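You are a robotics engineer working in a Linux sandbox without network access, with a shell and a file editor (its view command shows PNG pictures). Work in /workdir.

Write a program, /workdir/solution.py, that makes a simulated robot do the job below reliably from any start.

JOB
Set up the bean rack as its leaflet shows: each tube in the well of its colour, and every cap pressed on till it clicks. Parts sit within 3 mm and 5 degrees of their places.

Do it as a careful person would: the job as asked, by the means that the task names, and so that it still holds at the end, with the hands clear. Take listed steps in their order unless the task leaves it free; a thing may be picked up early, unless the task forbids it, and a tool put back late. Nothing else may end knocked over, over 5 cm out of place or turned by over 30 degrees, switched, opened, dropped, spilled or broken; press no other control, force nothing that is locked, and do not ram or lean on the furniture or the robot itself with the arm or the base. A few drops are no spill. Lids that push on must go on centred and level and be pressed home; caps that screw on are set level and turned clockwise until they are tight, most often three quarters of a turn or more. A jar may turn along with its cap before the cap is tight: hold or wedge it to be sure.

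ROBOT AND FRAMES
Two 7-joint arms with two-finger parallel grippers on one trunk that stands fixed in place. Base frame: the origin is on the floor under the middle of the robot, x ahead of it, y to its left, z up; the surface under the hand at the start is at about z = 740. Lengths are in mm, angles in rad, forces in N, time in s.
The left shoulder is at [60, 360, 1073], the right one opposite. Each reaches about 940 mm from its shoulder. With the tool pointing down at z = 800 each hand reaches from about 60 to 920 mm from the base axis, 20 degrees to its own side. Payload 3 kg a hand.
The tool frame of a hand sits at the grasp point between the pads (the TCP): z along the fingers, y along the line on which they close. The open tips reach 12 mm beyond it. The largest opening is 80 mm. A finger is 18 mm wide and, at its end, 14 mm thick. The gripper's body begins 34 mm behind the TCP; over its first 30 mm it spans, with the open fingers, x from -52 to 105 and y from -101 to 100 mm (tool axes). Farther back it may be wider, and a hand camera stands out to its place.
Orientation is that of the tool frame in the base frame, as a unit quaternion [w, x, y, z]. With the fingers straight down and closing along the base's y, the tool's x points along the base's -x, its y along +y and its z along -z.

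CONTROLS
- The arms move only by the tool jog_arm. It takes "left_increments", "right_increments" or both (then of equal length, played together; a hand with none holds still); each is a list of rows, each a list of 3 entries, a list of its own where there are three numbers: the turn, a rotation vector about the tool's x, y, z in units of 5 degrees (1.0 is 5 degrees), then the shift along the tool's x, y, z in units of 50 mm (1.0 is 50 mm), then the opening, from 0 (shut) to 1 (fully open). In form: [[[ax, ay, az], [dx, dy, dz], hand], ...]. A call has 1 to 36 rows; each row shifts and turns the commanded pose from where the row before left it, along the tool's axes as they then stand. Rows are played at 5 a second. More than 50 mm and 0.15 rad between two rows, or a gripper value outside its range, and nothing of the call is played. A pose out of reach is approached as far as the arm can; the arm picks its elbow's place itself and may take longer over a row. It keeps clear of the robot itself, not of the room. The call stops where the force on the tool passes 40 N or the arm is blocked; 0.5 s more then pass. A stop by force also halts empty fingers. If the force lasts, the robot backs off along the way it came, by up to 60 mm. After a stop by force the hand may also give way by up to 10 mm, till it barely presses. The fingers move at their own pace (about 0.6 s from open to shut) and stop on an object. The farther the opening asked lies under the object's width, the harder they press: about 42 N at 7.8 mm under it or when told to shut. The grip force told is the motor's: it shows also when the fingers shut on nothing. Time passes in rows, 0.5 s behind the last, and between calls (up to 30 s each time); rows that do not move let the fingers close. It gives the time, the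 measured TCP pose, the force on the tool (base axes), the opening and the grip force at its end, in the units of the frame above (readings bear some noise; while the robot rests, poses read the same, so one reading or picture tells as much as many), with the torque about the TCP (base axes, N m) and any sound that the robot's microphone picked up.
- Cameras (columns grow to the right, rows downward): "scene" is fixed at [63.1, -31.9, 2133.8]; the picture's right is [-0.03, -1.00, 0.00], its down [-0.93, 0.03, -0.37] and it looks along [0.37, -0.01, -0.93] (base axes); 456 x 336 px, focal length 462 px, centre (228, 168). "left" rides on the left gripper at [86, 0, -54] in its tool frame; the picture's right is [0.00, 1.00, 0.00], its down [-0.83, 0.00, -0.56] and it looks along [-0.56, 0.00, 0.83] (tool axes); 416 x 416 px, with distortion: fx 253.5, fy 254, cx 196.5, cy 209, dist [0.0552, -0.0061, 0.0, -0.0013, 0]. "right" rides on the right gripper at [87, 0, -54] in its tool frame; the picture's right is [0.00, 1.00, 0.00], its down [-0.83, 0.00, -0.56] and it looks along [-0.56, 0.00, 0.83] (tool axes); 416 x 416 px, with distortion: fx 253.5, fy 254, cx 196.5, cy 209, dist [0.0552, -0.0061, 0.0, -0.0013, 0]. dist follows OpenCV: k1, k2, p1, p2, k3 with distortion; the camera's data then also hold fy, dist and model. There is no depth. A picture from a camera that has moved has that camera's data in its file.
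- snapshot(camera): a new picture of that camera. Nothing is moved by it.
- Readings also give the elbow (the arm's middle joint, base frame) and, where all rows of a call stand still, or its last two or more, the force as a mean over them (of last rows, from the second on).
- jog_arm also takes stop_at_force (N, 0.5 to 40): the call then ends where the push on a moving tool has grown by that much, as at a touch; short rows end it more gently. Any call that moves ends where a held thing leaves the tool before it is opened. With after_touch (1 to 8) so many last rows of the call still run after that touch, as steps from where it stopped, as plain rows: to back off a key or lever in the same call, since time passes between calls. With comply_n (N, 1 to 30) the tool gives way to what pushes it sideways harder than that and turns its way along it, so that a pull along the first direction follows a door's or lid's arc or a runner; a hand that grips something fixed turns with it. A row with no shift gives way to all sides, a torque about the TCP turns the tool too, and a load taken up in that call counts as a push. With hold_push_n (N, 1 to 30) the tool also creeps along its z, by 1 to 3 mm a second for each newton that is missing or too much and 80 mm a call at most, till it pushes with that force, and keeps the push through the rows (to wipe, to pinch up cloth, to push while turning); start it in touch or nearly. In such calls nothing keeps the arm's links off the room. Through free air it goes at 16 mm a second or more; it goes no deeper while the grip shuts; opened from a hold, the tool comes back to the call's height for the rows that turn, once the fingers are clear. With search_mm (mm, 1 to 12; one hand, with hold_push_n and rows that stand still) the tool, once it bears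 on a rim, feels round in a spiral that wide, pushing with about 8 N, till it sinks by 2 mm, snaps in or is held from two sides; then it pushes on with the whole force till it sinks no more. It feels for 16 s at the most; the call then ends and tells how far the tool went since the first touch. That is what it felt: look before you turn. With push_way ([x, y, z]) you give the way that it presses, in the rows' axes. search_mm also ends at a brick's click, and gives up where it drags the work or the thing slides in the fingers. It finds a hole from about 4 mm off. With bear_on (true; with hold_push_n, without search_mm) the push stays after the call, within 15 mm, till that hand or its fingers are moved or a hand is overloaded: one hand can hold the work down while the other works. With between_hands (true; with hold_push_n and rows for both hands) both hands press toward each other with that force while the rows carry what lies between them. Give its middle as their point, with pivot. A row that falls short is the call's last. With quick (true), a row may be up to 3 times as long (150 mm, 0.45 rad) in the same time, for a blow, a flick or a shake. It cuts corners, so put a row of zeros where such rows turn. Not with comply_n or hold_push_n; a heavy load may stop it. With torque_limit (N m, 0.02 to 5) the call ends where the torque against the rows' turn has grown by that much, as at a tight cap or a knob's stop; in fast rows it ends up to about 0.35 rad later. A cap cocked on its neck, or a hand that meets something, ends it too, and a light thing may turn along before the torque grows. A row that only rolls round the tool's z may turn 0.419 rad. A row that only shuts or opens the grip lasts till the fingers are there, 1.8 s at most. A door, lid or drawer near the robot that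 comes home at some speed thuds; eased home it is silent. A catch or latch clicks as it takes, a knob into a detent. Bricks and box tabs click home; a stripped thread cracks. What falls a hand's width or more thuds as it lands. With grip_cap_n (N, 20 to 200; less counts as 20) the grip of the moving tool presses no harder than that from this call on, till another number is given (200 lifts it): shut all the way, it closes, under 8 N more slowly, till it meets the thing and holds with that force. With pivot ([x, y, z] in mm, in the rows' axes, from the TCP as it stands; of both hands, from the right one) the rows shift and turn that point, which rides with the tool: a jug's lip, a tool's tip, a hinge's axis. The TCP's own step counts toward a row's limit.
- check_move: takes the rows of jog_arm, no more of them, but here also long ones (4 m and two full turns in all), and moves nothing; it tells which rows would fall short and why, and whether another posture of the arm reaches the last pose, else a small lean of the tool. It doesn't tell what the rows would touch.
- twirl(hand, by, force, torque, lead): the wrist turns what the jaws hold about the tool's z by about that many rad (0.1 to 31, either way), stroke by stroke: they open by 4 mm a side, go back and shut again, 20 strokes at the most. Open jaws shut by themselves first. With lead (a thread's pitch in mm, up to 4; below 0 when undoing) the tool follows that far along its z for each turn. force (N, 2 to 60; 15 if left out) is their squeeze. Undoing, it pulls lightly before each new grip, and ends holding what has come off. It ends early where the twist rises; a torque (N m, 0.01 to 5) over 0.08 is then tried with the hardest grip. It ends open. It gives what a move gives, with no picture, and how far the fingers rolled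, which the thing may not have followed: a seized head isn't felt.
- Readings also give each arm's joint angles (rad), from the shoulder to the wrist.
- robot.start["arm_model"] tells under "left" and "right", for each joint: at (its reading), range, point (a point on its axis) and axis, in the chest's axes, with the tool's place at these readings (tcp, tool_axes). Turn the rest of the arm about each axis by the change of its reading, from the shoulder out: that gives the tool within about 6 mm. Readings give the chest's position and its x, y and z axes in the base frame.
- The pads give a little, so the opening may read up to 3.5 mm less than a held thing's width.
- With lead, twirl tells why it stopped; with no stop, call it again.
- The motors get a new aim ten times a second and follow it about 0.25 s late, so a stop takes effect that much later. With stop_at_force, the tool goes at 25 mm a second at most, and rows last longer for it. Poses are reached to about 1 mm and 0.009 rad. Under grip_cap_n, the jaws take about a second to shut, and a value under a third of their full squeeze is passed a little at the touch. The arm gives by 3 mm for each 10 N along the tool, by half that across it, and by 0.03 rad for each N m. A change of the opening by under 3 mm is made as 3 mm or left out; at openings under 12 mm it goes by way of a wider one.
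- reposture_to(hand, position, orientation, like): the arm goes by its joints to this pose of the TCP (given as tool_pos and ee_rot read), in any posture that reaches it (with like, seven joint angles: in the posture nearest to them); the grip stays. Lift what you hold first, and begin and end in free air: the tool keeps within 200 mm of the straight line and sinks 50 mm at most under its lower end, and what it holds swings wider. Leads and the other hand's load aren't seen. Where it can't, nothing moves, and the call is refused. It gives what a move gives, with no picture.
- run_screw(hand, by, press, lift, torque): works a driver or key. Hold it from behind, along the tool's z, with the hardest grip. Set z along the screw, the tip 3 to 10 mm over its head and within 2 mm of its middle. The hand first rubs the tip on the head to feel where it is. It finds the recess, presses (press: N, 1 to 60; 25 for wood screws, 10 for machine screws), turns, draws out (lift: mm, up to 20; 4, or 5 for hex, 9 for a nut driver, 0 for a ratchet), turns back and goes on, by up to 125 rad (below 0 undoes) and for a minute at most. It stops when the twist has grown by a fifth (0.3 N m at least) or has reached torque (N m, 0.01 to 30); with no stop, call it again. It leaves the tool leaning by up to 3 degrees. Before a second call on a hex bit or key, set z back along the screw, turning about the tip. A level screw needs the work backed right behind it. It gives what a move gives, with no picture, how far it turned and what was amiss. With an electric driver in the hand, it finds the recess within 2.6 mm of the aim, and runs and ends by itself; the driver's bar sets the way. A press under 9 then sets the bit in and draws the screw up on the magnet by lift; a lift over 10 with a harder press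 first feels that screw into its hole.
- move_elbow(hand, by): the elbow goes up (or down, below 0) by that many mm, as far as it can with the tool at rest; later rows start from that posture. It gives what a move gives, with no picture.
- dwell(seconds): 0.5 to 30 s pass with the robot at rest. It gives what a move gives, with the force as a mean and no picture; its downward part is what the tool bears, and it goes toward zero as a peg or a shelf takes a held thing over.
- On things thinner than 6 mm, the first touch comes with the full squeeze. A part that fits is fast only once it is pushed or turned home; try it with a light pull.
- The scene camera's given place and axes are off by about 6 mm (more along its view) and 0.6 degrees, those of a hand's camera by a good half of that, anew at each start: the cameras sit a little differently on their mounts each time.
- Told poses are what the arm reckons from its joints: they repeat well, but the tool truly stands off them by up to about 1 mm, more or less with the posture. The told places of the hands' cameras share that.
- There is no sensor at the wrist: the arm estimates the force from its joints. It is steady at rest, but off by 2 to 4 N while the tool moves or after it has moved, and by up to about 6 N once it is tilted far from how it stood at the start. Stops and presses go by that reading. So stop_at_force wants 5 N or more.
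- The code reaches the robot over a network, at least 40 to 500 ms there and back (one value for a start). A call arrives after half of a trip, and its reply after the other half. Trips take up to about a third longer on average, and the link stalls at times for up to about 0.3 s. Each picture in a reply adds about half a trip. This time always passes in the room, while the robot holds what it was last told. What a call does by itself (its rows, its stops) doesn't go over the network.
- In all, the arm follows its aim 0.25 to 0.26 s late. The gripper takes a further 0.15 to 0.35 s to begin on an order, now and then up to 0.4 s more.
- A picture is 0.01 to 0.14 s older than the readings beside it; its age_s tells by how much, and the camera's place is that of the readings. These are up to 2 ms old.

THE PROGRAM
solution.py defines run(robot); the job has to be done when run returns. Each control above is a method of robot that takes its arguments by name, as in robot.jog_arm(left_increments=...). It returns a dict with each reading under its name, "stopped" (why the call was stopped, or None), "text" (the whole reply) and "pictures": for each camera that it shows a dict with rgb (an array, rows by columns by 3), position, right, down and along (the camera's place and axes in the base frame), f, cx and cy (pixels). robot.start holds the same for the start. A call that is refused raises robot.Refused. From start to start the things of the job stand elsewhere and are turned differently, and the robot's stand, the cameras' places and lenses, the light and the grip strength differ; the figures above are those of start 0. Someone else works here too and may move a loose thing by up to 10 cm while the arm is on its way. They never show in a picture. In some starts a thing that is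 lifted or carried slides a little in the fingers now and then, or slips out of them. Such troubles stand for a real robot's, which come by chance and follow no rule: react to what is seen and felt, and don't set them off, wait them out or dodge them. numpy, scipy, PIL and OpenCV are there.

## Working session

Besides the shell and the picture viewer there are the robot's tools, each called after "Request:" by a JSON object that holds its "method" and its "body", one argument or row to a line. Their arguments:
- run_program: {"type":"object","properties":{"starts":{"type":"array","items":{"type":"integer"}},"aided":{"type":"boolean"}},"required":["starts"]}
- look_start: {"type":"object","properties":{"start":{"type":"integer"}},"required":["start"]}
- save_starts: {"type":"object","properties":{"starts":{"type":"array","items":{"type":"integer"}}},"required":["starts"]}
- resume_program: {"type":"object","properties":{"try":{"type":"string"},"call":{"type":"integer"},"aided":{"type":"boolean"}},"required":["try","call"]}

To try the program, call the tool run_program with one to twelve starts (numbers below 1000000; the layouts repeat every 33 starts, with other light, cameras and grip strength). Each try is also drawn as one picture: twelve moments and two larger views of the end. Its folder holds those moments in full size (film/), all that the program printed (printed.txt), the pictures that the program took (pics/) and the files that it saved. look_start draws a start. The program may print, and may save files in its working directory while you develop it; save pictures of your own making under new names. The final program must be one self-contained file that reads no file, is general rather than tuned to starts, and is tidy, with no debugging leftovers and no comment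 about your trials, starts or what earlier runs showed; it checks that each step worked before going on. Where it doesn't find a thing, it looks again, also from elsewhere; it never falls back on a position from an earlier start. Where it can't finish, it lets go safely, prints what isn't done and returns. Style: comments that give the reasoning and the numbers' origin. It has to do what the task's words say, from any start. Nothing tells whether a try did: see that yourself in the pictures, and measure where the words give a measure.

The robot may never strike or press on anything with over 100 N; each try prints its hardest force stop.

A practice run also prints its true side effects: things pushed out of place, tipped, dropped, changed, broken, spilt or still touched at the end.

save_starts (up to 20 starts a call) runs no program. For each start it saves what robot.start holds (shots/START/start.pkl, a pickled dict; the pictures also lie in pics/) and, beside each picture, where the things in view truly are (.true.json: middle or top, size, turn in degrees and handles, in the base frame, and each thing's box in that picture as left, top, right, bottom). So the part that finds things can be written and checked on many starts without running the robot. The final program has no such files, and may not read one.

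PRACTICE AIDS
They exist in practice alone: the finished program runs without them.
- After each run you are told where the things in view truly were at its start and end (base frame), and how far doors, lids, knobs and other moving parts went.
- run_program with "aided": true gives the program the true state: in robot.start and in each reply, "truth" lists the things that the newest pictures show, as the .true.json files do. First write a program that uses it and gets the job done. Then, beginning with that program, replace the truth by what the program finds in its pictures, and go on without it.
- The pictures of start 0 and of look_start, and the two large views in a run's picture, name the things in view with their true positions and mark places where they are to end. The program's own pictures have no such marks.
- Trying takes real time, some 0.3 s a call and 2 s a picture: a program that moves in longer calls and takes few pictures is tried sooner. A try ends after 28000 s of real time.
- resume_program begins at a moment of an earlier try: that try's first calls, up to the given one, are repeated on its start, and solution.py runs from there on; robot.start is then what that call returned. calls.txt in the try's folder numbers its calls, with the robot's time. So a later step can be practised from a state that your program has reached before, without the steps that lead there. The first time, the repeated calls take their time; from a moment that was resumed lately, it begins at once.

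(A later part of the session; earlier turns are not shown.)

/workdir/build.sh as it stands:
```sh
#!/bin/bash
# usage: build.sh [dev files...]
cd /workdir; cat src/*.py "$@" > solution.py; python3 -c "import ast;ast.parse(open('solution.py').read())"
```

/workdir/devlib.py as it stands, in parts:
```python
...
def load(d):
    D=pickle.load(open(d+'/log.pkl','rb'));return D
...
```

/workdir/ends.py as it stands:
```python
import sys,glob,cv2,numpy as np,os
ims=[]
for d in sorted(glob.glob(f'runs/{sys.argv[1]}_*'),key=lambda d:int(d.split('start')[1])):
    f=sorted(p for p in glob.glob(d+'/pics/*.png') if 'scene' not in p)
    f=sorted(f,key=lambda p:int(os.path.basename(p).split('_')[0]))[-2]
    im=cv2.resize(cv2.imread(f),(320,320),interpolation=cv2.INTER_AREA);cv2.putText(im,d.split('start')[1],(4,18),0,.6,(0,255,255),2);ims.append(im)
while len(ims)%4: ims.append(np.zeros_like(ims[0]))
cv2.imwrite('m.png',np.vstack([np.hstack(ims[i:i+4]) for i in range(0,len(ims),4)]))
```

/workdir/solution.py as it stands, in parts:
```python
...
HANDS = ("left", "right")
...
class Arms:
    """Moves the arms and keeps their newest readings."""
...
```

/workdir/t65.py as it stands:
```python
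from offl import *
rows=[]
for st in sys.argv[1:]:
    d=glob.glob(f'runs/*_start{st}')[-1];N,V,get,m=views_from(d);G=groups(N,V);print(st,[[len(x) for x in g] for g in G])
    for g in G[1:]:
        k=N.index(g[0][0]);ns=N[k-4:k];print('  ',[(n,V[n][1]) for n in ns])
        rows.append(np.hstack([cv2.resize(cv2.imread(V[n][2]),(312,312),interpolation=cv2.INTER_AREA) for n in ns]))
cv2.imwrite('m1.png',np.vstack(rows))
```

Request:
{"method": "run_program", "body": {
  "starts": [1060,1061,1062,1063,1064,1065,1066,1067,1068,1069,1070,1071]
}}

```text
start 1060: the program ran to its end; ended at 810 s after 339 calls; force stops 0; side effects: none; picture: runs/037_start1060/film.png
truly, at the start (base frame, mm): bean rack base middle [749.0, -7.0, 788.0], turned -90.0 degrees; oak guide bar middle [615.0, -8.0, 770.0], turned -90.0 degrees; red bean tube middle [637.0, 314.0, 788.0], turned -81.0 degrees; yellow bean tube middle [806.0, 189.0, 803.0], turned -18.0 degrees; green bean tube middle [575.0, 252.0, 804.0], turned -118.0 degrees; blue bean tube middle [796.0, 247.0, 803.0], turned 116.0 degrees; purple bean tube middle [689.0, 182.0, 803.0], turned -90.0 degrees; tube cap middle [548.0, -144.0, 758.0], turned -117.0 degrees; tube cap middle [585.0, -237.0, 765.0], turned -108.0 degrees; tube cap middle [869.0, 45.0, 749.0], turned 97.0 degrees; tube cap middle [657.0, -286.0, 765.0], turned -36.0 degrees; tube cap middle [681.0, -203.0, 765.0], turned 38.0 degrees; rack parts board middle [690.0, -8.0, 752.0], turned -90.0 degrees; bean rack leaflet middle [944.0, -299.0, 873.0], turned -92.0 degrees; red napkin middle [653.0, -479.0, 748.0], its own corners [[622.0, -352.0, 741.0], [691.0, -534.0, 754.0], [669.0, -432.0, 755.0], [780.0, -485.0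, 749.0]], 36% lying open
truly, at the end (base frame, mm): bean rack base middle [378.0, 17.0, 772.0], turned -90.0 degrees; oak guide bar middle [385.0, 17.0, 797.0], turned -90.0 degrees; red bean tube middle [384.0, 118.0, 800.0], turned -63.0 degrees; yellow bean tube middle [384.0, 67.0, 800.0], turned -63.0 degrees; green bean tube middle [385.0, 18.0, 800.0], turned -146.0 degrees; blue bean tube middle [384.0, -34.0, 800.0], turned 57.0 degrees; purple bean tube middle [385.0, -83.0, 800.0], turned -135.0 degrees; tube cap middle [384.0, 118.0, 842.0], turned -42.0 degrees; tube cap middle [385.0, 18.0, 842.0], turned -78.0 degrees; tube cap middle [384.0, -34.0, 842.0], turned 98.0 degrees; tube cap middle [385.0, -83.0, 842.0], turned -6.0 degrees; tube cap middle [384.0, 67.0, 842.0], turned 98.0 degrees; red napkin middle [653.0, -479.0, 748.0], its own corners [[622.0, -352.0, 741.0], [691.0, -534.0, 754.0], [669.0, -432.0, 755.0], [780.0, -485.0, 749.0]], 36% lying open
Trouble: the base has left the fingers
Trouble: the cap for the yellow tube has left the fingers
The rack is set up, and all five caps have clicked.

start 1061: the program ran to its end; ended at 588 s after 285 calls; force stops 1, the hardest at 40 N; side effects: none; picture: runs/037_start1061/film.png
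truly, at the start (base frame, mm): bean rack base middle [784.0, 27.0, 785.0], turned 0.0 degrees; oak guide bar middle [567.0, -53.0, 770.0], turned -88.0 degrees; red bean tube middle [445.0, 97.0, 755.0], turned 94.0 degrees; yellow bean tube middle [681.0, 142.0, 803.0], turned -111.0 degrees; green bean tube middle [548.0, 229.0, 804.0], turned 55.0 degrees; blue bean tube middle [636.0, 208.0, 803.0], turned 39.0 degrees; purple bean tube middle [640.0, -121.0, 804.0], turned -30.0 degrees; tube cap middle [688.0, -391.0, 749.0], turned 174.0 degrees; tube cap middle [723.0, -178.0, 765.0], turned -163.0 degrees; tube cap middle [711.0, -60.0, 765.0], turned -119.0 degrees; tube cap middle [552.0, -310.0, 765.0], turned -177.0 degrees; tube cap middle [456.0, -253.0, 749.0], turned -77.0 degrees; rack parts board middle [642.0, -50.0, 752.0], turned -88.0 degrees; bean rack leaflet middle [903.0, -333.0, 873.0], turned -89.0 degrees; red napkin middle [603.0, -529.0, 748.0], its own corners [[572.0, -402.0, 741.0], [641.0, -584.0, 754.0], [619.0, -482.0, 755.0], [730.0, -535.0, 749.0]], 36% lying open
truly, at the end (base frame, mm): bean rack base middle [328.0, 11.0, 772.0], turned -87.0 degrees; oak guide bar middle [333.0, 12.0, 797.0], turned -87.0 degrees; red bean tube middle [329.0, 111.0, 800.0], turned 104.0 degrees; yellow bean tube middle [332.0, 61.0, 800.0], turned -140.0 degrees; green bean tube middle [333.0, 12.0, 800.0], turned 13.0 degrees; blue bean tube middle [336.0, -38.0, 800.0], turned -2.0 degrees; purple bean tube middle [338.0, -88.0, 800.0], turned 3.0 degrees; tube cap middle [338.0, -88.0, 842.0], turned -127.0 degrees; tube cap middle [333.0, 12.0, 842.0], turned -116.0 degrees; tube cap middle [332.0, 61.0, 842.0], turned -87.0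 degrees; tube cap middle [329.0, 111.0, 842.0], turned -114.0 degrees; tube cap middle [336.0, -38.0, 842.0], turned 109.0 degrees
The rack is set up, and all five caps have clicked.

start 1062: the program ran to its end; ended at 604 s after 259 calls; force stops 0; side effects: none; picture: runs/037_start1062/film.png
truly, at the start (base frame, mm): bean rack base middle [699.0, -50.0, 788.0], turned -90.0 degrees; oak guide bar middle [565.0, -50.0, 770.0], turned -90.0 degrees; red bean tube middle [464.0, 33.0, 788.0], turned -30.0 degrees; yellow bean tube middle [836.0, 161.0, 755.0], turned 89.0 degrees; green bean tube middle [540.0, 199.0, 804.0], turned -85.0 degrees; blue bean tube middle [713.0, 209.0, 803.0], turned 134.0 degrees; purple bean tube middle [645.0, 183.0, 803.0], turned -41.0 degrees; tube cap middle [568.0, -296.0, 765.0], turned -144.0 degrees; tube cap middle [497.0, -171.0, 758.0], turned 172.0 degrees; tube cap middle [499.0, -27.0, 758.0], turned -99.0 degrees; tube cap middle [627.0, -177.0, 765.0], turned -95.0 degrees; tube cap middle [732.0, -320.0, 765.0], turned -147.0 degrees; bean rack leaflet middle [899.0, -246.0, 873.0], turned -86.0 degrees; rack parts board middle [640.0, -50.0, 752.0], turned -90.0 degrees; red napkin middle [603.0, -529.0, 748.0], its own corners [[572.0, -402.0, 741.0], [641.0, -584.0, 754.0], [619.0, -482.0, 755.0], [730.0, -535.0, 749.0]], 36% lying open
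truly, at the end (base frame, mm): bean rack base middle [329.0, 0.0, 772.0], turned -90.0 degrees; oak guide bar middle [336.0, 1.0, 797.0], turned -90.0 degrees; red bean tube middle [335.0, 100.0, 800.0], turned -58.0 degrees; yellow bean tube middle [335.0, 50.0, 800.0], turned 27.0 degrees; green bean tube middle [335.0, 0.0, 800.0], turned -125.0 degrees; blue bean tube middle [336.0, -49.0, 800.0], turned 74.0 degrees; purple bean tube middle [337.0, -100.0, 800.0], turned -73.0 degrees; tube cap middle [336.0, -49.0, 842.0], turned -100.0 degrees; tube cap middle [335.0, 50.0, 842.0], turned 129.0 degrees; tube cap middle [335.0, 100.0, 842.0], turned -145.0 degrees; tube cap middle [335.0, 0.0, 842.0], turned -46.0 degrees; tube cap middle [337.0, -100.0, 842.0], turned -102.0 degrees
The rack is set up, and all five caps have clicked.

start 1063: the program ran to its end; ended at 596 s after 286 calls; force stops 0; side effects: none; picture: runs/037_start1063/film.png
truly, at the start (base frame, mm): bean rack base middle [699.0, 50.0, 788.0], turned -90.0 degrees; oak guide bar middle [565.0, 50.0, 770.0], turned -90.0 degrees; red bean tube middle [559.0, 237.0, 804.0], turned 39.0 degrees; yellow bean tube middle [745.0, 282.0, 803.0], turned -23.0 degrees; green bean tube middle [482.0, 243.0, 788.0], turned -32.0 degrees; blue bean tube middle [726.0, 232.0, 803.0], turned 12.0 degrees; purple bean tube middle [672.0, 265.0, 803.0], turned -161.0 degrees; tube cap middle [528.0, -171.0, 765.0], turned -65.0 degrees; tube cap middle [637.0, -206.0, 765.0], turned -162.0 degrees; tube cap middle [732.0, -288.0, 749.0], turned -107.0 degrees; tube cap middle [513.0, -244.0, 757.0], turned 44.0 degrees; tube cap middle [497.0, 24.0, 758.0], turned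 18.0 degrees; red napkin middle [603.0, -429.0, 748.0], its own corners [[572.0, -302.0, 741.0], [641.0, -484.0, 754.0], [619.0, -382.0, 755.0], [730.0, -435.0, 749.0]], 36% lying open; bean rack leaflet middle [888.0, -206.0, 873.0], turned -89.0 degrees; rack parts board middle [640.0, 50.0, 752.0], turned -90.0 degrees
truly, at the end (base frame, mm): bean rack base middle [344.0, -50.0, 772.0], turned -90.0 degrees; oak guide bar middle [350.0, -51.0, 797.0], turned -90.0 degrees; red bean tube middle [349.0, 49.0, 800.0], turned 8.0 degrees; yellow bean tube middle [350.0, 0.0, 800.0], turned -55.0 degrees; green bean tube middle [350.0, -51.0, 800.0], turned -48.0 degrees; blue bean tube middle [349.0, -100.0, 800.0], turned -33.0 degrees; purple bean tube middle [349.0, -150.0, 800.0], turned 154.0 degrees; tube cap middle [350.0, 0.0, 842.0], turned -35.0 degrees; tube cap middle [349.0, 49.0, 842.0], turned -116.0 degrees; tube cap middle [349.0, -150.0, 842.0], turned 92.0 degrees; tube cap middle [350.0, -51.0, 842.0], turned 51.0 degrees; tube cap middle [349.0, -100.0, 842.0], turned -68.0 degrees; red napkin middle [603.0, -429.0, 748.0], its own corners [[572.0, -302.0, 741.0], [641.0, -484.0, 754.0], [619.0, -382.0, 755.0], [730.0, -435.0, 749.0]], 36% lying open
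Trouble: the fingers missed the cap for the red tube
The rack is set up, and all five caps have clicked.

start 1064: the program ran to its end; ended at 493 s after 245 calls; force stops 0; side effects: none; picture: runs/037_start1064/film.png
truly, at the start (base frame, mm): bean rack base middle [775.0, -12.0, 786.0], turned 9.0 degrees; oak guide bar middle [565.0, -64.0, 770.0], turned -89.0 degrees; red bean tube middle [564.0, 158.0, 804.0], turned 151.0 degrees; yellow bean tube middle [673.0, 117.0, 803.0], turned 88.0 degrees; green bean tube middle [547.0, 266.0, 788.0], turned -166.0 degrees; blue bean tube middle [722.0, 80.0, 803.0], turned -169.0 degrees; purple bean tube middle [752.0, 195.0, 803.0], turned -71.0 degrees; tube cap middle [553.0, -354.0, 765.0], turned -145.0 degrees; tube cap middle [691.0, -316.0, 765.0], turned 91.0 degrees; tube cap middle [735.0, -176.0, 765.0], turned 129.0 degrees; tube cap middle [618.0, -352.0, 765.0], turned -154.0 degrees; tube cap middle [659.0, -209.0, 765.0], turned -72.0 degrees; rack parts board middle [640.0, -63.0, 752.0], turned -89.0 degrees; bean rack leaflet middle [913.0, -333.0, 873.0], turned -91.0 degrees; red napkin middle [603.0, -529.0, 748.0], its own corners [[572.0, -402.0, 741.0], [641.0, -584.0, 754.0], [619.0, -482.0, 755.0], [730.0, -535.0, 749.0]], 36% lying open
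truly, at the end (base frame, mm): bean rack base middle [330.0, -20.0, 772.0], turned -89.0 degrees; oak guide bar middle [336.0, -19.0, 797.0], turned -89.0 degrees; red bean tube middle [334.0, 80.0, 800.0], turned 122.0 degrees; yellow bean tube middle [335.0, 31.0, 800.0], turned 58.0 degrees; green bean tube middle [335.0, -19.0, 800.0], turned 148.0 degrees; blue bean tube middle [336.0, -69.0, 800.0], turned 147.0 degrees; purple bean tube middle [339.0, -119.0, 800.0], turned -129.0 degrees; tube cap middle [335.0, -19.0, 842.0], turned -101.0 degrees; tube cap middle [339.0, -119.0, 842.0], turned 137.0 degrees; tube cap middle [335.0, 31.0, 842.0], turned -171.0 degrees; tube cap middle [336.0, -69.0, 842.0], turned -138.0 degrees; tube cap middle [334.0, 80.0, 842.0], turned -27.0 degrees
The rack is set up, and all five caps have clicked.

start 1065: the program ran to its end; ended at 540 s after 266 calls; force stops 0; side effects: none; picture: runs/037_start1065/film.png
truly, at the start (base frame, mm): bean rack base middle [699.0, 50.0, 788.0], turned -90.0 degrees; oak guide bar middle [565.0, 50.0, 770.0], turned -90.0 degrees; red bean tube middle [592.0, 402.0, 755.0], turned 180.0 degrees; yellow bean tube middle [835.0, 281.0, 755.0], turned -89.0 degrees; green bean tube middle [520.0, 269.0, 804.0], turned 173.0 degrees; blue bean tube middle [700.0, 286.0, 803.0], turned 88.0 degrees; purple bean tube middle [628.0, 204.0, 804.0], turned -4.0 degrees; tube cap middle [529.0, -254.0, 757.0], turned 132.0 degrees; tube cap middle [729.0, -221.0, 765.0], turned -29.0 degrees; tube cap middle [663.0, -188.0, 765.0], turned 84.0 degrees; tube cap middle [632.0, -252.0, 758.0], turned 140.0 degrees; tube cap middle [547.0, -147.0, 765.0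], turned 57.0 degrees; rack parts board middle [640.0, 50.0, 752.0], turned -90.0 degrees; bean rack leaflet middle [904.0, -239.0, 873.0], turned -92.0 degrees; red napkin middle [603.0, -429.0, 748.0], its own corners [[572.0, -302.0, 741.0], [641.0, -484.0, 754.0], [619.0, -382.0, 755.0], [730.0, -435.0, 749.0]], 36% lying open
truly, at the end (base frame, mm): bean rack base middle [329.0, 0.0, 772.0], turned -90.0 degrees; oak guide bar middle [335.0, 1.0, 797.0], turned -90.0 degrees; red bean tube middle [335.0, 101.0, 800.0], turned 3.0 degrees; yellow bean tube middle [334.0, 50.0, 799.0], turned -124.0 degrees; green bean tube middle [335.0, 1.0, 800.0], turned 144.0 degrees; blue bean tube middle [334.0, -49.0, 800.0], turned 28.0 degrees; purple bean tube middle [334.0, -99.0, 800.0], turned -48.0 degrees; tube cap middle [334.0, -99.0, 842.0], turned 122.0 degrees; tube cap middle [335.0, 1.0, 842.0], turned 45.0 degrees; tube cap middle [334.0, 50.0, 842.0], turned 129.0 degrees; tube cap middle [334.0, -49.0, 842.0], turned 132.0 degrees; tube cap middle [335.0, 101.0, 842.0], turned 87.0 degrees; red napkin middle [603.0, -429.0, 748.0], its own corners [[572.0, -302.0, 741.0], [641.0, -484.0, 754.0], [619.0, -382.0, 755.0], [730.0, -435.0, 749.0]], 36% lying open
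The rack is set up, and all five caps have clicked.

start 1066: the program ran to its end; ended at 520 s after 258 calls; force stops 0; side effects: none; picture: runs/037_start1066/film.png
truly, at the start (base frame, mm): bean rack base middle [830.0, 94.0, 788.0], turned 100.0 degrees; oak guide bar middle [665.0, 100.0, 770.0], turned -90.0 degrees; red bean tube middle [717.0, 307.0, 804.0], turned -137.0 degrees; yellow bean tube middle [836.0, 346.0, 803.0], turned -175.0 degrees; green bean tube middle [630.0, 347.0, 804.0], turned 131.0 degrees; blue bean tube middle [739.0, 463.0, 755.0], turned 177.0 degrees; purple bean tube middle [720.0, 53.0, 804.0], turned -1.0 degrees; tube cap middle [793.0, -149.0, 765.0], turned -33.0 degrees; tube cap middle [714.0, -86.0, 765.0], turned 66.0 degrees; tube cap middle [729.0, -160.0, 765.0], turned -78.0 degrees; tube cap middle [657.0, -204.0, 758.0], turned 48.0 degrees; tube cap middle [625.0, -123.0, 765.0], turned -162.0 degrees; red napkin middle [703.0, -379.0, 748.0], its own corners [[672.0, -252.0, 741.0], [741.0, -434.0, 754.0], [719.0, -332.0, 755.0], [830.0, -385.0, 749.0]], 36% lying open; rack parts board middle [740.0, 100.0, 752.0], turned -90.0 degrees
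truly, at the end (base frame, mm): bean rack base middle [441.0, 0.0, 772.0], turned 90.0 degrees; oak guide bar middle [435.0, 0.0, 797.0], turned -90.0 degrees; red bean tube middle [435.0, -100.0, 800.0], turned 177.0 degrees; yellow bean tube middle [435.0, -50.0, 800.0], turned 142.0 degrees; green bean tube middle [435.0, 0.0, 800.0], turned 84.0 degrees; blue bean tube middle [435.0, 50.0, 800.0], turned -54.0 degrees; purple bean tube middle [435.0, 101.0, 800.0], turned -31.0 degrees; tube cap middle [435.0, 101.0, 842.0], turned -2.0 degrees; tube cap middle [435.0, 50.0, 842.0], turned 81.0 degrees; tube cap middle [435.0, 0.0, 842.0], turned -49.0 degrees; tube cap middle [435.0, -50.0, 842.0], turned 35.0 degrees; tube cap middle [435.0, -100.0, 842.0], turned -161.0 degrees; red napkin middle [703.0, -379.0, 748.0], its own corners [[672.0, -252.0, 741.0], [741.0, -434.0, 754.0], [719.0, -332.0, 755.0], [830.0, -385.0, 749.0]], 36% lying open
The rack is set up, and all five caps have clicked.

start 1067: the program ran to its end; ended at 639 s after 303 calls; force stops 0; side effects: none; picture: runs/037_start1067/film.png
truly, at the start (base frame, mm): bean rack base middle [708.0, 0.0, 788.0], turned -94.0 degrees; oak guide bar middle [572.0, -16.0, 770.0], turned -91.0 degrees; red bean tube middle [557.0, 224.0, 804.0], turned -68.0 degrees; yellow bean tube middle [772.0, 189.0, 803.0], turned -90.0 degrees; green bean tube middle [464.0, 118.0, 788.0], turned -165.0 degrees; blue bean tube middle [655.0, 232.0, 803.0], turned 71.0 degrees; purple bean tube middle [625.0, -81.0, 804.0], turned 9.0 degrees; tube cap middle [730.0, -207.0, 765.0], turned 89.0 degrees; tube cap middle [458.0, -205.0, 749.0], turned 168.0 degrees; tube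 cap middle [638.0, -254.0, 765.0], turned 68.0 degrees; tube cap middle [717.0, -271.0, 765.0], turned -65.0 degrees; tube cap middle [544.0, -291.0, 765.0], turned -75.0 degrees; rack parts board middle [647.0, -16.0, 752.0], turned -91.0 degrees; bean rack leaflet middle [909.0, -287.0, 873.0], turned -90.0 degrees
truly, at the end (base frame, mm): bean rack base middle [337.0, -14.0, 772.0], turned -91.0 degrees; oak guide bar middle [343.0, -14.0, 797.0], turned -91.0 degrees; red bean tube middle [345.0, 85.0, 800.0], turned -101.0 degrees; yellow bean tube middle [344.0, 36.0, 800.0], turned -138.0 degrees; green bean tube middle [344.0, -14.0, 800.0], turned -120.0 degrees; blue bean tube middle [341.0, -64.0, 800.0], turned 25.0 degrees; purple bean tube middle [340.0, -115.0, 800.0], turned 35.0 degrees; tube cap middle [344.0, 36.0, 842.0], turned 148.0 degrees; tube cap middle [340.0, -115.0, 842.0], turned -111.0 degrees; tube cap middle [345.0, 85.0, 842.0], turned 112.0 degrees; tube cap middle [341.0, -64.0, 842.0], turned -36.0 degrees; tube cap middle [344.0, -14.0, 842.0], turned -46.0 degrees
Trouble: the purple tube does not seem to sit right
The rack is set up, and all five caps have clicked.

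start 1068: the program ran to its end; ended at 707 s after 316 calls; force stops 0; side effects: none; picture: runs/037_start1068/film.png
truly, at the start (base frame, mm): bean rack base middle [799.0, 50.0, 788.0], turned -90.0 degrees; oak guide bar middle [665.0, 50.0, 770.0], turned -90.0 degrees; red bean tube middle [562.0, 165.0, 788.0], turned 116.0 degrees; yellow bean tube middle [668.0, 409.0, 755.0], turned 177.0 degrees; green bean tube middle [630.0, 364.0, 788.0], turned 129.0 degrees; blue bean tube middle [854.0, 270.0, 803.0], turned 50.0 degrees; purple bean tube middle [861.0, 403.0, 755.0], turned -5.0 degrees; tube cap middle [800.0, -161.0, 765.0], turned 57.0 degrees; tube cap middle [598.0, -8.0, 758.0], turned 159.0 degrees; tube cap middle [725.0, -116.0, 765.0], turned -176.0 degrees; tube cap middle [763.0, -287.0, 749.0], turned 150.0 degrees; tube cap middle [656.0, -256.0, 757.0], turned -64.0 degrees; rack parts board middle [740.0, 50.0, 752.0], turned -90.0 degrees
truly, at the end (base frame, mm): bean rack base middle [428.0, -71.0, 772.0], turned -88.0 degrees; oak guide bar middle [433.0, -71.0, 797.0], turned -88.0 degrees; red bean tube middle [430.0, 29.0, 800.0], turned 86.0 degrees; yellow bean tube middle [432.0, -21.0, 800.0], turned 12.0 degrees; green bean tube middle [433.0, -70.0, 800.0], turned 87.0 degrees; blue bean tube middle [435.0, -120.0, 800.0], turned -25.0 degrees; purple bean tube middle [437.0, -170.0, 800.0], turned 177.0 degrees; tube cap middle [435.0, -120.0, 842.0], turned 71.0 degrees; tube cap middle [430.0, 29.0, 842.0], turned 87.0 degrees; tube cap middle [432.0, -21.0, 842.0], turned -144.0 degrees; tube cap middle [437.0, -170.0, 842.0], turned -132.0 degrees; tube cap middle [433.0, -70.0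, 842.0], turned -62.0 degrees; red napkin middle [703.0, -429.0, 748.0], its own corners [[672.0, -302.0, 741.0], [741.0, -484.0, 754.0], [719.0, -382.0, 755.0], [830.0, -435.0, 749.0]], 36% lying open
Trouble: the guide bar does not seem to sit right
The rack is set up, and all five caps have clicked.

start 1069: the program ran to its end; ended at 525 s after 258 calls; force stops 0; side effects: none; picture: runs/037_start1069/film.png
truly, at the start (base frame, mm): bean rack base middle [772.0, 20.0, 787.0], turned -6.0 degrees; oak guide bar middle [571.0, -47.0, 770.0], turned -90.0 degrees; red bean tube middle [567.0, 210.0, 804.0], turned -168.0 degrees; yellow bean tube middle [688.0, -79.0, 803.0], turned -44.0 degrees; green bean tube middle [473.0, 63.0, 788.0], turned 131.0 degrees; blue bean tube middle [831.0, 277.0, 755.0], turned 125.0 degrees; purple bean tube middle [678.0, 239.0, 803.0], turned -115.0 degrees; tube cap middle [525.0, -318.0, 765.0], turned -95.0 degrees; tube cap middle [736.0, -333.0, 765.0], turned 79.0 degrees; tube cap middle [503.0, -155.0, 758.0], turned -119.0 degrees; tube cap middle [711.0, -273.0, 765.0], turned -3.0 degrees; tube cap middle [581.0, -256.0, 765.0], turned 52.0 degrees; rack parts board middle [646.0, -48.0, 752.0], turned -90.0 degrees; red napkin middle [603.0, -529.0, 748.0], its own corners [[572.0, -402.0, 741.0], [641.0, -584.0, 754.0], [619.0, -482.0, 755.0], [730.0, -535.0, 749.0]], 36% lying open
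truly, at the end (base frame, mm): bean rack base middle [347.0, 4.0, 772.0], turned 90.0 degrees; oak guide bar middle [341.0, 5.0, 797.0], turned -90.0 degrees; red bean tube middle [340.0, -95.0, 800.0], turned 146.0 degrees; yellow bean tube middle [341.0, -45.0, 799.0], turned -31.0 degrees; green bean tube middle [341.0, 5.0, 800.0], turned 176.0 degrees; blue bean tube middle [342.0, 56.0, 799.0], turned -80.0 degrees; purple bean tube middle [341.0, 105.0, 800.0], turned -128.0 degrees; tube cap middle [341.0, 5.0, 842.0], turned -51.0 degrees; tube cap middle [341.0, 105.0, 842.0], turned -175.0 degrees; tube cap middle [340.0, -95.0, 842.0], turned -65.0 degrees; tube cap middle [342.0, 56.0, 842.0], turned 42.0 degrees; tube cap middle [341.0, -45.0, 842.0], turned 81.0 degrees
The rack is set up, and all five caps have clicked.

start 1070: the program ran to its end; ended at 992 s after 437 calls; force stops 0; side effects: none; picture: runs/037_start1070/film.png
truly, at the start (base frame, mm): bean rack base middle [749.0, 2.0, 788.0], turned -89.0 degrees; oak guide bar middle [615.0, 0.0, 770.0], turned -89.0 degrees; red bean tube middle [673.0, 213.0, 804.0], turned 73.0 degrees; yellow bean tube middle [888.0, 199.0, 755.0], turned -92.0 degrees; green bean tube middle [485.0, 176.0, 755.0], turned -92.0 degrees; blue bean tube middle [871.0, 277.0, 755.0], turned -91.0 degrees; purple bean tube middle [770.0, 210.0, 803.0], turned 12.0 degrees; tube cap middle [715.0, -273.0, 765.0], turned 69.0 degrees; tube cap middle [548.0, -99.0, 758.0], turned -138.0 degrees; tube cap middle [758.0, -179.0, 765.0], turned 61.0 degrees; tube cap middle [569.0, -275.0, 765.0], turned 115.0 degrees; tube cap middle [568.0, -183.0, 765.0], turned 44.0 degrees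; rack parts board middle [690.0, 1.0, 752.0], turned -89.0 degrees; red napkin middle [653.0, -479.0, 748.0], its own corners [[622.0, -352.0, 741.0], [691.0, -534.0, 754.0], [669.0, -432.0, 755.0], [780.0, -485.0, 749.0]], 36% lying open
truly, at the end (base frame, mm): bean rack base middle [379.0, -2.0, 772.0], turned -89.0 degrees; oak guide bar middle [385.0, -2.0, 797.0], turned -89.0 degrees; red bean tube middle [384.0, 98.0, 800.0], turned 44.0 degrees; yellow bean tube middle [384.0, 48.0, 800.0], turned -115.0 degrees; green bean tube middle [384.0, -2.0, 800.0], turned -78.0 degrees; blue bean tube middle [386.0, -52.0, 800.0], turned -131.0 degrees; purple bean tube middle [387.0, -101.0, 800.0], turned -26.0 degrees; tube cap middle [387.0, -101.0, 842.0], turned 115.0 degrees; tube cap middle [384.0, 98.0, 842.0], turned 178.0 degrees; tube cap middle [386.0, -52.0, 842.0], turned 92.0 degrees; tube cap middle [384.0, -2.0, 842.0], turned 147.0 degrees; tube cap middle [384.0, 48.0, 842.0], turned 76.0 degrees; red napkin middle [653.0, -479.0, 748.0], its own corners [[622.0, -352.0, 741.0], [691.0, -534.0, 754.0], [669.0, -432.0, 755.0], [780.0, -485.0, 749.0]], 36% lying open
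Trouble: the yellow tube has left the fingers
Trouble: the yellow tube has left the fingers
Trouble: the purple tube has left the fingers
The rack is set up, and all five caps have clicked.

start 1071: the program ran to its end; ended at 650 s after 308 calls; force stops 0; side effects: none; picture: runs/037_start1071/film.png
truly, at the start (base frame, mm): bean rack base middle [758.0, 173.0, 788.0], turned -89.0 degrees; oak guide bar middle [565.0, 100.0, 770.0], turned -90.0 degrees; red bean tube middle [443.0, 169.0, 755.0], turned 91.0 degrees; yellow bean tube middle [726.0, 450.0, 755.0], turned 5.0 degrees; green bean tube middle [621.0, 253.0, 804.0], turned -6.0 degrees; blue bean tube middle [626.0, 125.0, 804.0], turned -152.0 degrees; purple bean tube middle [434.0, 105.0, 755.0], turned -91.0 degrees; tube cap middle [506.0, -189.0, 757.0], turned 89.0 degrees; tube cap middle [678.0, -125.0, 765.0], turned 3.0 degrees; tube cap middle [465.0, -33.0, 749.0], turned -78.0 degrees; tube cap middle [561.0, -170.0, 765.0], turned 31.0 degrees; tube cap middle [616.0, -83.0, 765.0], turned -101.0 degrees; rack parts board middle [640.0, 100.0, 752.0], turned -90.0 degrees
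truly, at the end (base frame, mm): bean rack base middle [314.0, 1.0, 772.0], turned -90.0 degrees; oak guide bar middle [321.0, 1.0, 797.0], turned -90.0 degrees; red bean tube middle [320.0, 101.0, 800.0], turned 117.0 degrees; yellow bean tube middle [321.0, 51.0, 800.0], turned 173.0 degrees; green bean tube middle [321.0, 2.0, 800.0], turned -50.0 degrees; blue bean tube middle [321.0, -48.0, 800.0], turned 149.0 degrees; purple bean tube middle [322.0, -99.0, 800.0], turned -55.0 degrees; tube cap middle [321.0, 51.0, 842.0], turned 133.0 degrees; tube cap middle [321.0, 2.0, 842.0], turned 48.0 degrees; tube cap middle [321.0, -48.0, 842.0], turned -12.0 degrees; tube cap middle [322.0, -99.0, 842.0], turned 62.0 degrees; tube cap middle [320.0, 101.0, 842.0], turned -70.0 degrees; red napkin middle [603.0, -379.0, 748.0], its own corners [[572.0, -252.0, 741.0], [641.0, -434.0, 754.0], [619.0, -332.0, 755.0], [730.0, -385.0, 749.0]], 36% lying open
The rack is set up, and all five caps have clicked.
```

```bash
cd /workdir; export OMP_NUM_THREADS=1; cmp solution.py bak/final_f.py && cmp solution.py runs/037_start1071/solution.py && echo same; python3 ends.py 037; python3 t65.py 1067 1068 1063; cat runs/037_start1061/printed.txt; grep -vn "s jog_arm$\|s snapshot$" runs/037_start1061/calls.txt | cut -c1-200 | head -20
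```

```text
same
1067 [[14, 0], [14, 0]]
   [(179, 'left'), (183, 'right'), (189, 'right'), (198, 'right')]
1068 [[14, 0], [14, 0]]
   [(62, 'left'), (70, 'left'), (72, 'left'), (83, 'left')]
1063 [[14, 0], [14, 0]]
   [(147, 'left'), (154, 'left'), (161, 'left'), (164, 'right')]
The rack is set up, and all five caps have clicked.
99:99 233.9 s reposture_to
237:237 496.8 s reposture_to
267:267 557.8 s reposture_to
285:285 587.9 s reposture_to
```

View /workdir/m.png

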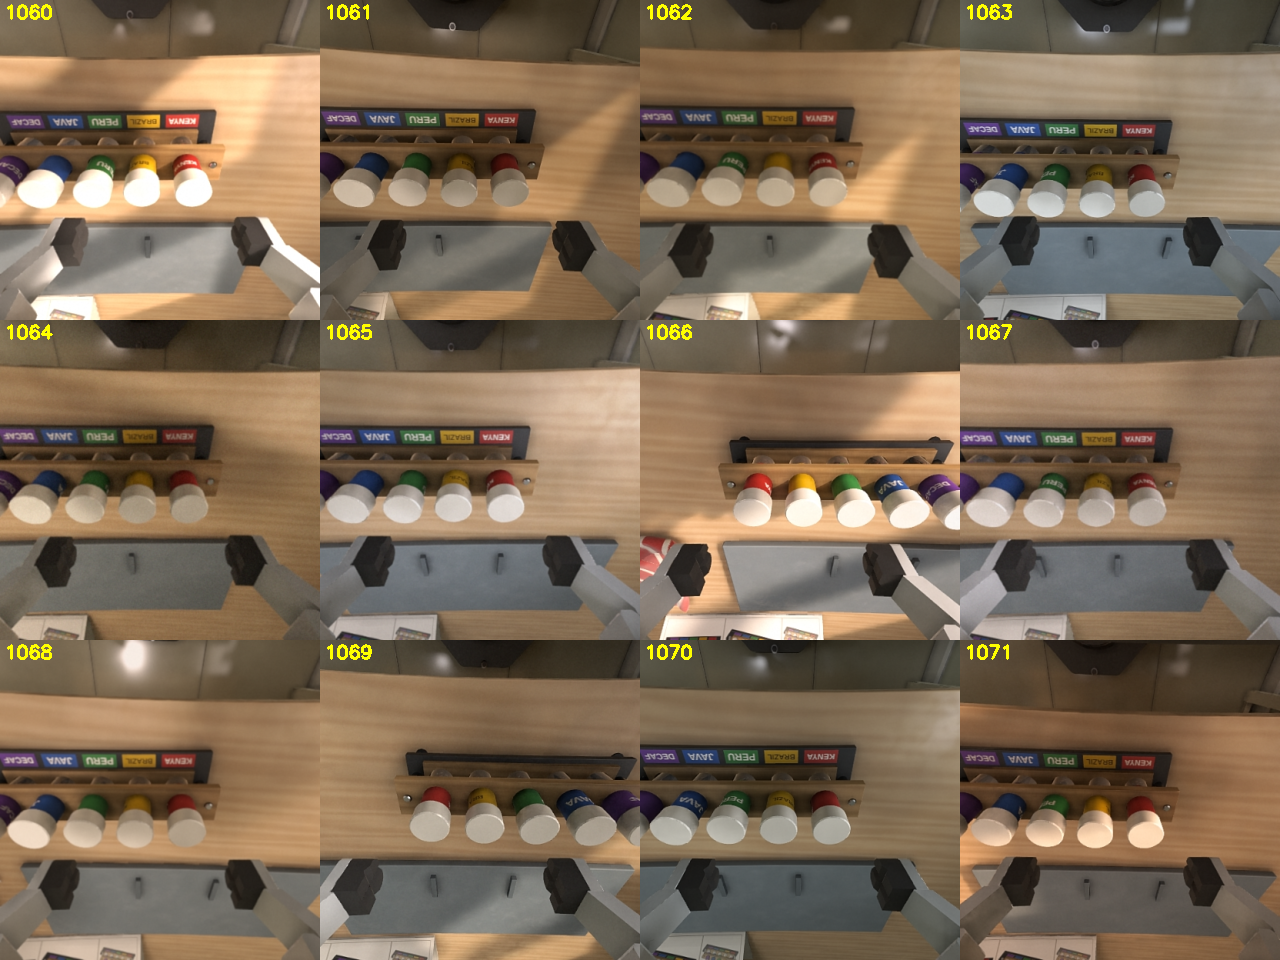

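View /workdir/m1.png

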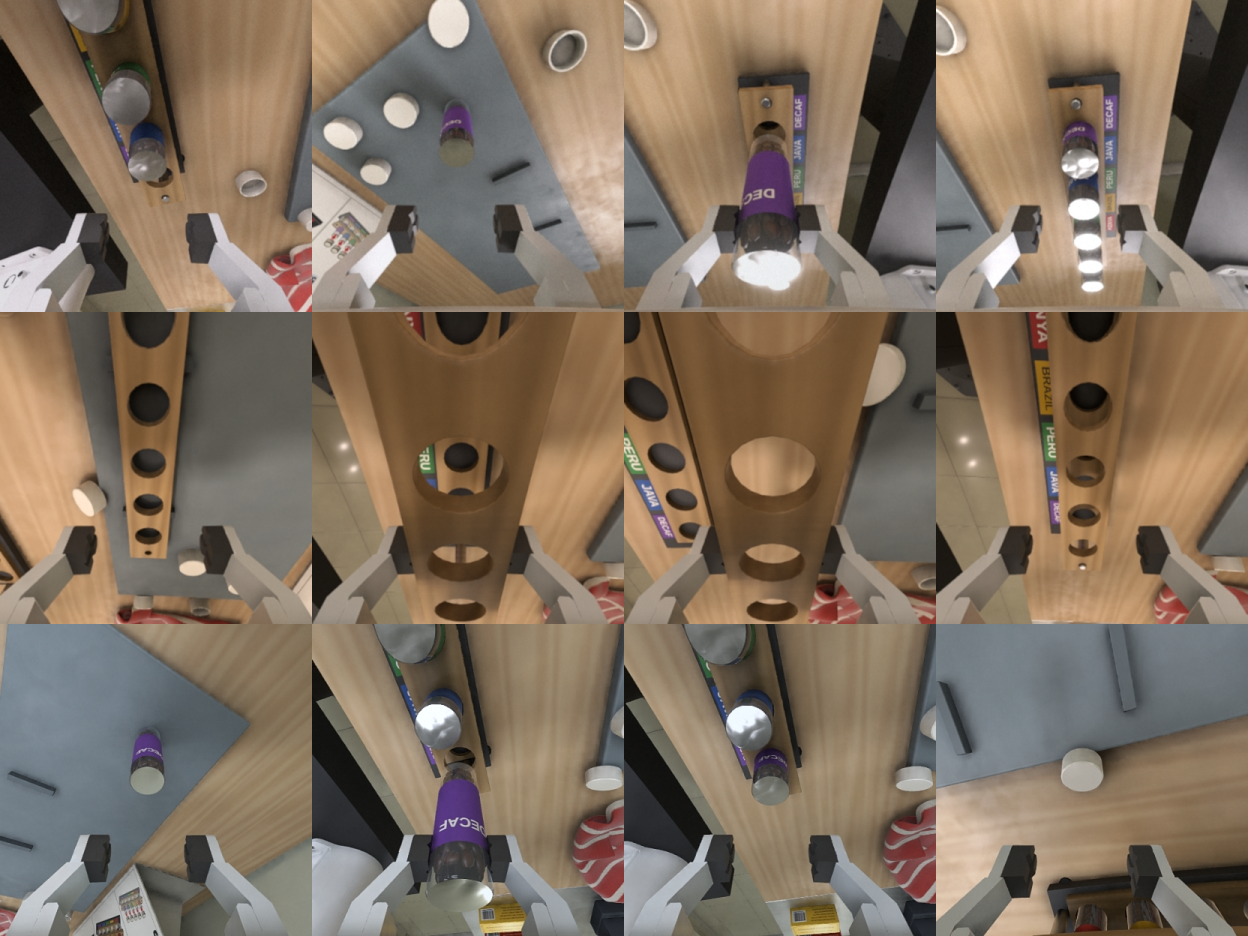

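```bash
cd /workdir; export OMP_NUM_THREADS=1; python3 - <<'EOF'
import glob,re,json,os
import numpy as np
for st in (1061,1064,1060):
    d=glob.glob(f'runs/037_start{st}')[0]
    C=[(int(l.split()[0]),float(l.split()[1]),l.split()[3]) for l in open(d+'/calls.txt') if l[0].isdigit()]
    S=[k for k,c in enumerate(C) if c[2]=='snapshot'];print(st)
    for a,b in list(zip(S,S[1:])):
        if b-a>=9 and C[a][1]>300:
            f=glob.glob(f'{d}/pics/{C[b][0]:03}_*.json')[0];p=np.round(json.load(open(f))['position'])
            print('  ',C[a][0],C[b][0],p.tolist(),[round(C[k][1]-C[k-1][1],1) for k in range(a+1,b)])
EOF
```

```text
1061Traceback (most recent call last):
  File "<stdin>", line 9, in <module>
IndexError: list index out of range
```

```bash
cd /workdir; export OMP_NUM_THREADS=1; python3 - <<'EOF'
import glob,re,json,os
import numpy as np
for st in (1061,1064):
    d=glob.glob(f'runs/037_start{st}')[0]
    C=[(int(l.split()[0]),float(l.split()[1]),l.split()[3]) for l in open(d+'/calls.txt') if l[0].isdigit()]
    S=[k for k,c in enumerate(C) if c[2]=='snapshot'];F=sorted(f for f in glob.glob(d+'/pics/*.json') if not os.path.basename(f).startswith('000'));print(st,len(S),len(F))
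    for j,(a,b) in enumerate(zip(S,S[1:])):
        if b-a>=8 and C[a][1]>280:
            print('  ',C[a][0],C[b][0],os.path.basename(F[j+1]),np.round(json.load(open(F[j+1]))['position']).tolist(),[round(C[k][1]-C[k-1][1],1) for k in range(a+1,b)])
EOF
```

```text
1061 62 62
   173 183 214_right.json [356.0, 28.0, 974.0] [1.1, 1.4, 3.5, 0.9, 1.0, 0.9, 0.8, 1.2, 1.6]
   191 201 233_right.json [358.0, -19.0, 977.0] [1.1, 1.4, 3.6, 1.0, 1.0, 0.9, 0.8, 1.2, 1.5]
   209 220 253_right.json [338.0, -73.0, 976.0] [1.8, 1.4, 3.7, 1.0, 1.0, 0.9, 1.0, 0.8, 1.0, 1.6]
   230 239 274_left.json [358.0, 40.0, 971.0] [2.3, 2.5, 1.7, 1.0, 1.5, 5.0, 2.4, 3.8]
   239 249 284_left.json [358.0, 39.0, 983.0] [1.1, 1.4, 3.5, 1.0, 1.0, 1.0, 0.7, 1.0, 1.6]
   260 269 306_left.json [356.0, -8.0, 969.0] [2.1, 2.4, 1.4, 1.0, 1.5, 5.0, 1.9, 3.8]
   269 279 316_left.json [357.0, -10.0, 983.0] [1.2, 1.4, 3.3, 1.0, 0.9, 1.0, 0.8, 1.1, 1.6]
1064 56 56
   159 170 201_right.json [355.0, -4.0, 973.0] [1.2, 1.4, 3.7, 1.0, 1.0, 1.0, 1.1, 0.8, 1.2, 1.6]
   178 187 219_right.json [358.0, -55.0, 974.0] [1.1, 1.4, 3.5, 1.1, 1.0, 0.8, 1.0, 1.6]
   195 206 240_right.json [337.0, -106.0, 975.0] [1.2, 1.4, 3.6, 1.0, 1.0, 1.0, 1.1, 0.8, 1.2, 1.6]
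   214 223 258_right.json [340.0, -157.0, 975.0] [1.2, 1.4, 3.5, 1.0, 1.0, 0.9, 1.2, 1.6]
   231 240 276_right.json [339.0, -208.0, 975.0] [1.1, 1.4, 3.6, 1.0, 1.0, 0.8, 1.2, 1.7]
```

```bash
cd /workdir; cat > dev_stops.py <<'EOF'


import traceback
_note = Arms.note
_count = [0]
def _noting(self, reply):
    _count[0] += 1
    stop = str(reply.get("stopped"))
    force = max(np.linalg.norm(reply.get(h + "_force", [0, 0, 0])) for h in HANDS)
    if "40" in stop or force > 33:
        print(_count[0], ">".join(f.name for f in traceback.extract_stack()[-7:-1]), round(force), stop[:160], reply.get("heard"))
    return _note(self, reply)
Arms.note = _noting
EOF
./build.sh dev_stops.py; tail -3 solution.py
```

```text
        print(_count[0], ">".join(f.name for f in traceback.extract_stack()[-7:-1]), round(force), stop[:160], reply.get("heard"))
    return _note(self, reply)
Arms.note = _noting
```

Request:
{"method": "run_program", "body": {
  "starts": [1061]
}}

```text
start 1061: the program ran to its end; ended at 571 s after 284 calls; force stops 0; side effects: none; picture: runs/038_start1061/film.png
truly, at the start (base frame, mm): bean rack base middle [784.0, 27.0, 785.0], turned 0.0 degrees; oak guide bar middle [567.0, -53.0, 770.0], turned -88.0 degrees; red bean tube middle [445.0, 97.0, 755.0], turned 94.0 degrees; yellow bean tube middle [681.0, 142.0, 803.0], turned -111.0 degrees; green bean tube middle [548.0, 229.0, 804.0], turned 55.0 degrees; blue bean tube middle [636.0, 208.0, 803.0], turned 39.0 degrees; purple bean tube middle [640.0, -121.0, 804.0], turned -30.0 degrees; tube cap middle [688.0, -391.0, 749.0], turned 174.0 degrees; tube cap middle [723.0, -178.0, 765.0], turned -163.0 degrees; tube cap middle [711.0, -60.0, 765.0],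 turned -119.0 degrees; tube cap middle [552.0, -310.0, 765.0], turned -177.0 degrees; tube cap middle [456.0, -253.0, 749.0], turned -77.0 degrees; rack parts board middle [642.0, -50.0, 752.0], turned -88.0 degrees; bean rack leaflet middle [903.0, -333.0, 873.0], turned -89.0 degrees; red napkin middle [603.0, -529.0, 748.0], its own corners [[572.0, -402.0, 741.0], [641.0, -584.0, 754.0], [619.0, -482.0, 755.0], [730.0, -535.0, 749.0]], 36% lying open
truly, at the end (base frame, mm): bean rack base middle [328.0, 12.0, 772.0], turned -88.0 degrees; oak guide bar middle [334.0, 12.0, 797.0], turned -88.0 degrees; red bean tube middle [330.0, 112.0, 800.0], turned 104.0 degrees; yellow bean tube middle [332.0, 62.0, 800.0], turned -140.0 degrees; green bean tube middle [333.0, 12.0, 800.0], turned 11.0 degrees; blue bean tube middle [336.0, -38.0, 800.0], turned -3.0 degrees; purple bean tube middle [338.0, -89.0, 800.0], turned 2.0 degrees; tube cap middle [338.0, -89.0, 842.0], turned -128.0 degrees; tube cap middle [333.0, 12.0, 842.0], turned -117.0 degrees; tube cap middle [332.0, 62.0, 842.0], turned -87.0 degrees; tube cap middle [330.0, 112.0, 842.0], turned -114.0 degrees; tube cap middle [336.0, -38.0, 842.0], turned 109.0 degrees
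The rack is set up, and all five caps have clicked.
```

```bash
cd /workdir; ./build.sh; cmp solution.py bak/final_f.py && echo restored
```

```text
restored
```

```bash
cd /workdir; cmp solution.py bak/final_f.py && echo restored; python3 - <<'EOF'
import glob,json,os,numpy as np
def load(d):
    C=[(int(l.split()[0]),float(l.split()[1]),l.split()[3]) for l in open(d+'/calls.txt') if l[0].isdigit()]
    S=[-1]+[k for k,c in enumerate(C) if c[2]=='snapshot']
    return [(C[b][0],[round(C[k][1]-(C[k-1][1] if k else 0),1) for k in range(a+1,b)]) for a,b in zip(S,S[1:])]
A,B=load('runs/037_start1061'),load('runs/038_start1061');print(len(A),len(B))
for (n,a),(m,b) in zip(A,B):
    if len(a)!=len(b) or np.abs(np.subtract(a,b)).max()>0.75: print(n,a,'\n   ',m,b)
EOF
```

```text
restored
62 62
47 [13.5, 4.1] 
    47 [14.8, 4.2]
81 [2.3, 1.0, 1.3, 2.8, 12.2, 1.4, 1.1, 1.6] 
    79 [2.2, 1.0, 1.4, 3.5, 1.2, 1.6]
92 [4.5] 
    90 [5.3]
136 [1.9, 1.3, 6.9, 1.0, 1.5] 
    134 [0.9, 1.4, 7.1, 1.0, 1.5]
150 [1.8, 1.4, 6.8, 1.1, 1.6] 
    148 [0.9, 1.3, 7.2, 1.1, 1.6]
279 [1.2, 1.4, 3.3, 1.0, 0.9, 1.0, 0.8, 1.1, 1.6] 
    278 [1.3, 1.4, 3.5, 0.9, 1.0, 1.0, 1.0, 0.7, 1.2, 1.6]
```

```bash
cd /workdir; cat > solution.py <<'EOF'
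def run(robot):
    s = robot.start
    print(s.get("stopped"), "|", s["left_force"], s["right_force"], s["left_tool_pos"], s["right_tool_pos"], "|", s.get("text", "")[:500])
EOF
sed -n 72,82p runs/037_start1061/calls.txt
```

```text
72 170.8 s snapshot
73 173.1 s jog_arm
74 174.1 s jog_arm
75 175.4 s jog_arm
76 178.2 s jog_arm
77 190.4 s jog_arm
78 191.8 s jog_arm
79 192.9 s jog_arm
80 194.5 s jog_arm
81 194.6 s snapshot
82 199.6 s jog_arm
```

Request:
{"method": "resume_program", "body": {
  "try": "037_start1061",
  "call": 77
}}

```text
start 1061: the program ran to its end; ended at 190 s after 0 calls; force stops 1, the hardest at 40 N; side effects: br bar is still touched; picture: runs/039_start1061/film.png
truly, at the start (base frame, mm): bean rack base middle [784.0, 27.0, 785.0], turned 0.0 degrees; oak guide bar middle [567.0, -53.0, 770.0], turned -88.0 degrees; red bean tube middle [445.0, 97.0, 755.0], turned 94.0 degrees; yellow bean tube middle [681.0, 142.0, 803.0], turned -111.0 degrees; green bean tube middle [548.0, 229.0, 804.0], turned 55.0 degrees; blue bean tube middle [636.0, 208.0, 803.0], turned 39.0 degrees; purple bean tube middle [640.0, -121.0, 804.0], turned -30.0 degrees; tube cap middle [688.0, -391.0, 749.0], turned 174.0 degrees; tube cap middle [723.0, -178.0, 765.0], turned -163.0 degrees; tube cap middle [711.0, -60.0, 765.0], turned -119.0 degrees; tube cap middle [552.0, -310.0, 765.0], turned -177.0 degrees; tube cap middle [456.0, -253.0, 749.0], turned -77.0 degrees; rack parts board middle [642.0, -50.0, 752.0], turned -88.0 degrees; bean rack leaflet middle [903.0, -333.0, 873.0], turned -89.0 degrees; red napkin middle [603.0, -529.0, 748.0], its own corners [[572.0, -402.0, 741.0], [641.0, -584.0, 754.0], [619.0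, -482.0, 755.0], [730.0, -535.0, 749.0]], 36% lying open
truly, at the end (base frame, mm): bean rack base middle [328.0, 11.0, 772.0], turned -87.0 degrees; oak guide bar middle [334.0, 12.0, 797.0], turned -87.0 degrees; red bean tube middle [445.0, 97.0, 755.0], turned 94.0 degrees; yellow bean tube middle [681.0, 142.0, 804.0], turned -111.0 degrees; green bean tube middle [548.0, 229.0, 804.0], turned 55.0 degrees; blue bean tube middle [636.0, 208.0, 804.0], turned 39.0 degrees; purple bean tube middle [712.0, -298.0, 804.0], turned -31.0 degrees; tube cap middle [688.0, -391.0, 749.0], turned 174.0 degrees; tube cap middle [723.0, -178.0, 765.0], turned -163.0 degrees; tube cap middle [711.0, -60.0, 765.0], turned -119.0 degrees; tube cap middle [552.0, -310.0, 765.0], turned -177.0 degrees; tube cap middle [456.0, -253.0, 749.0], turned -77.0 degrees; rack parts board middle [642.0, -50.0, 752.0], turned -88.0 degrees
stopped in row 3 (right hand): the force on the tool passed its limit at 40 N (the readings are from after the stop); the commanded pose is now the measured one | [-0.6, -0.5, 0.3] [-2.4, -1.9, 0.8] [603.5, 329.2, 1171.2] [334.2, 12.7, 796.9] | clock: 190.4
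left_tool_pos: [603.5, 329.2, 1171.2]
left_ee_rot: [0.002, 0.499, 0.866, 0.001]
left_force: [-0.6, -0.5, 0.3]
left_mean force: [1.14, -0.45, 0.37]
left_wrist_torque: [-0.07, -0.15, -0.08]
left_finger_gap: 79.9
left_finger_force: 0.1
left_joint angles: [-0.195, -0.063, 0.244, 1.883, 0.016, 1.316, -1.002]
left_elbow: [123.1, 352.0, 1393.0]
right_tool_pos: [334.2, 12.7, 796.9]
right_ee_rot: [-0.011, 0.723, -0.691, -0.011]
right_force: [-2.4, -1.9, 0.8]
right_mean force: [-1.47, -1.19,
```

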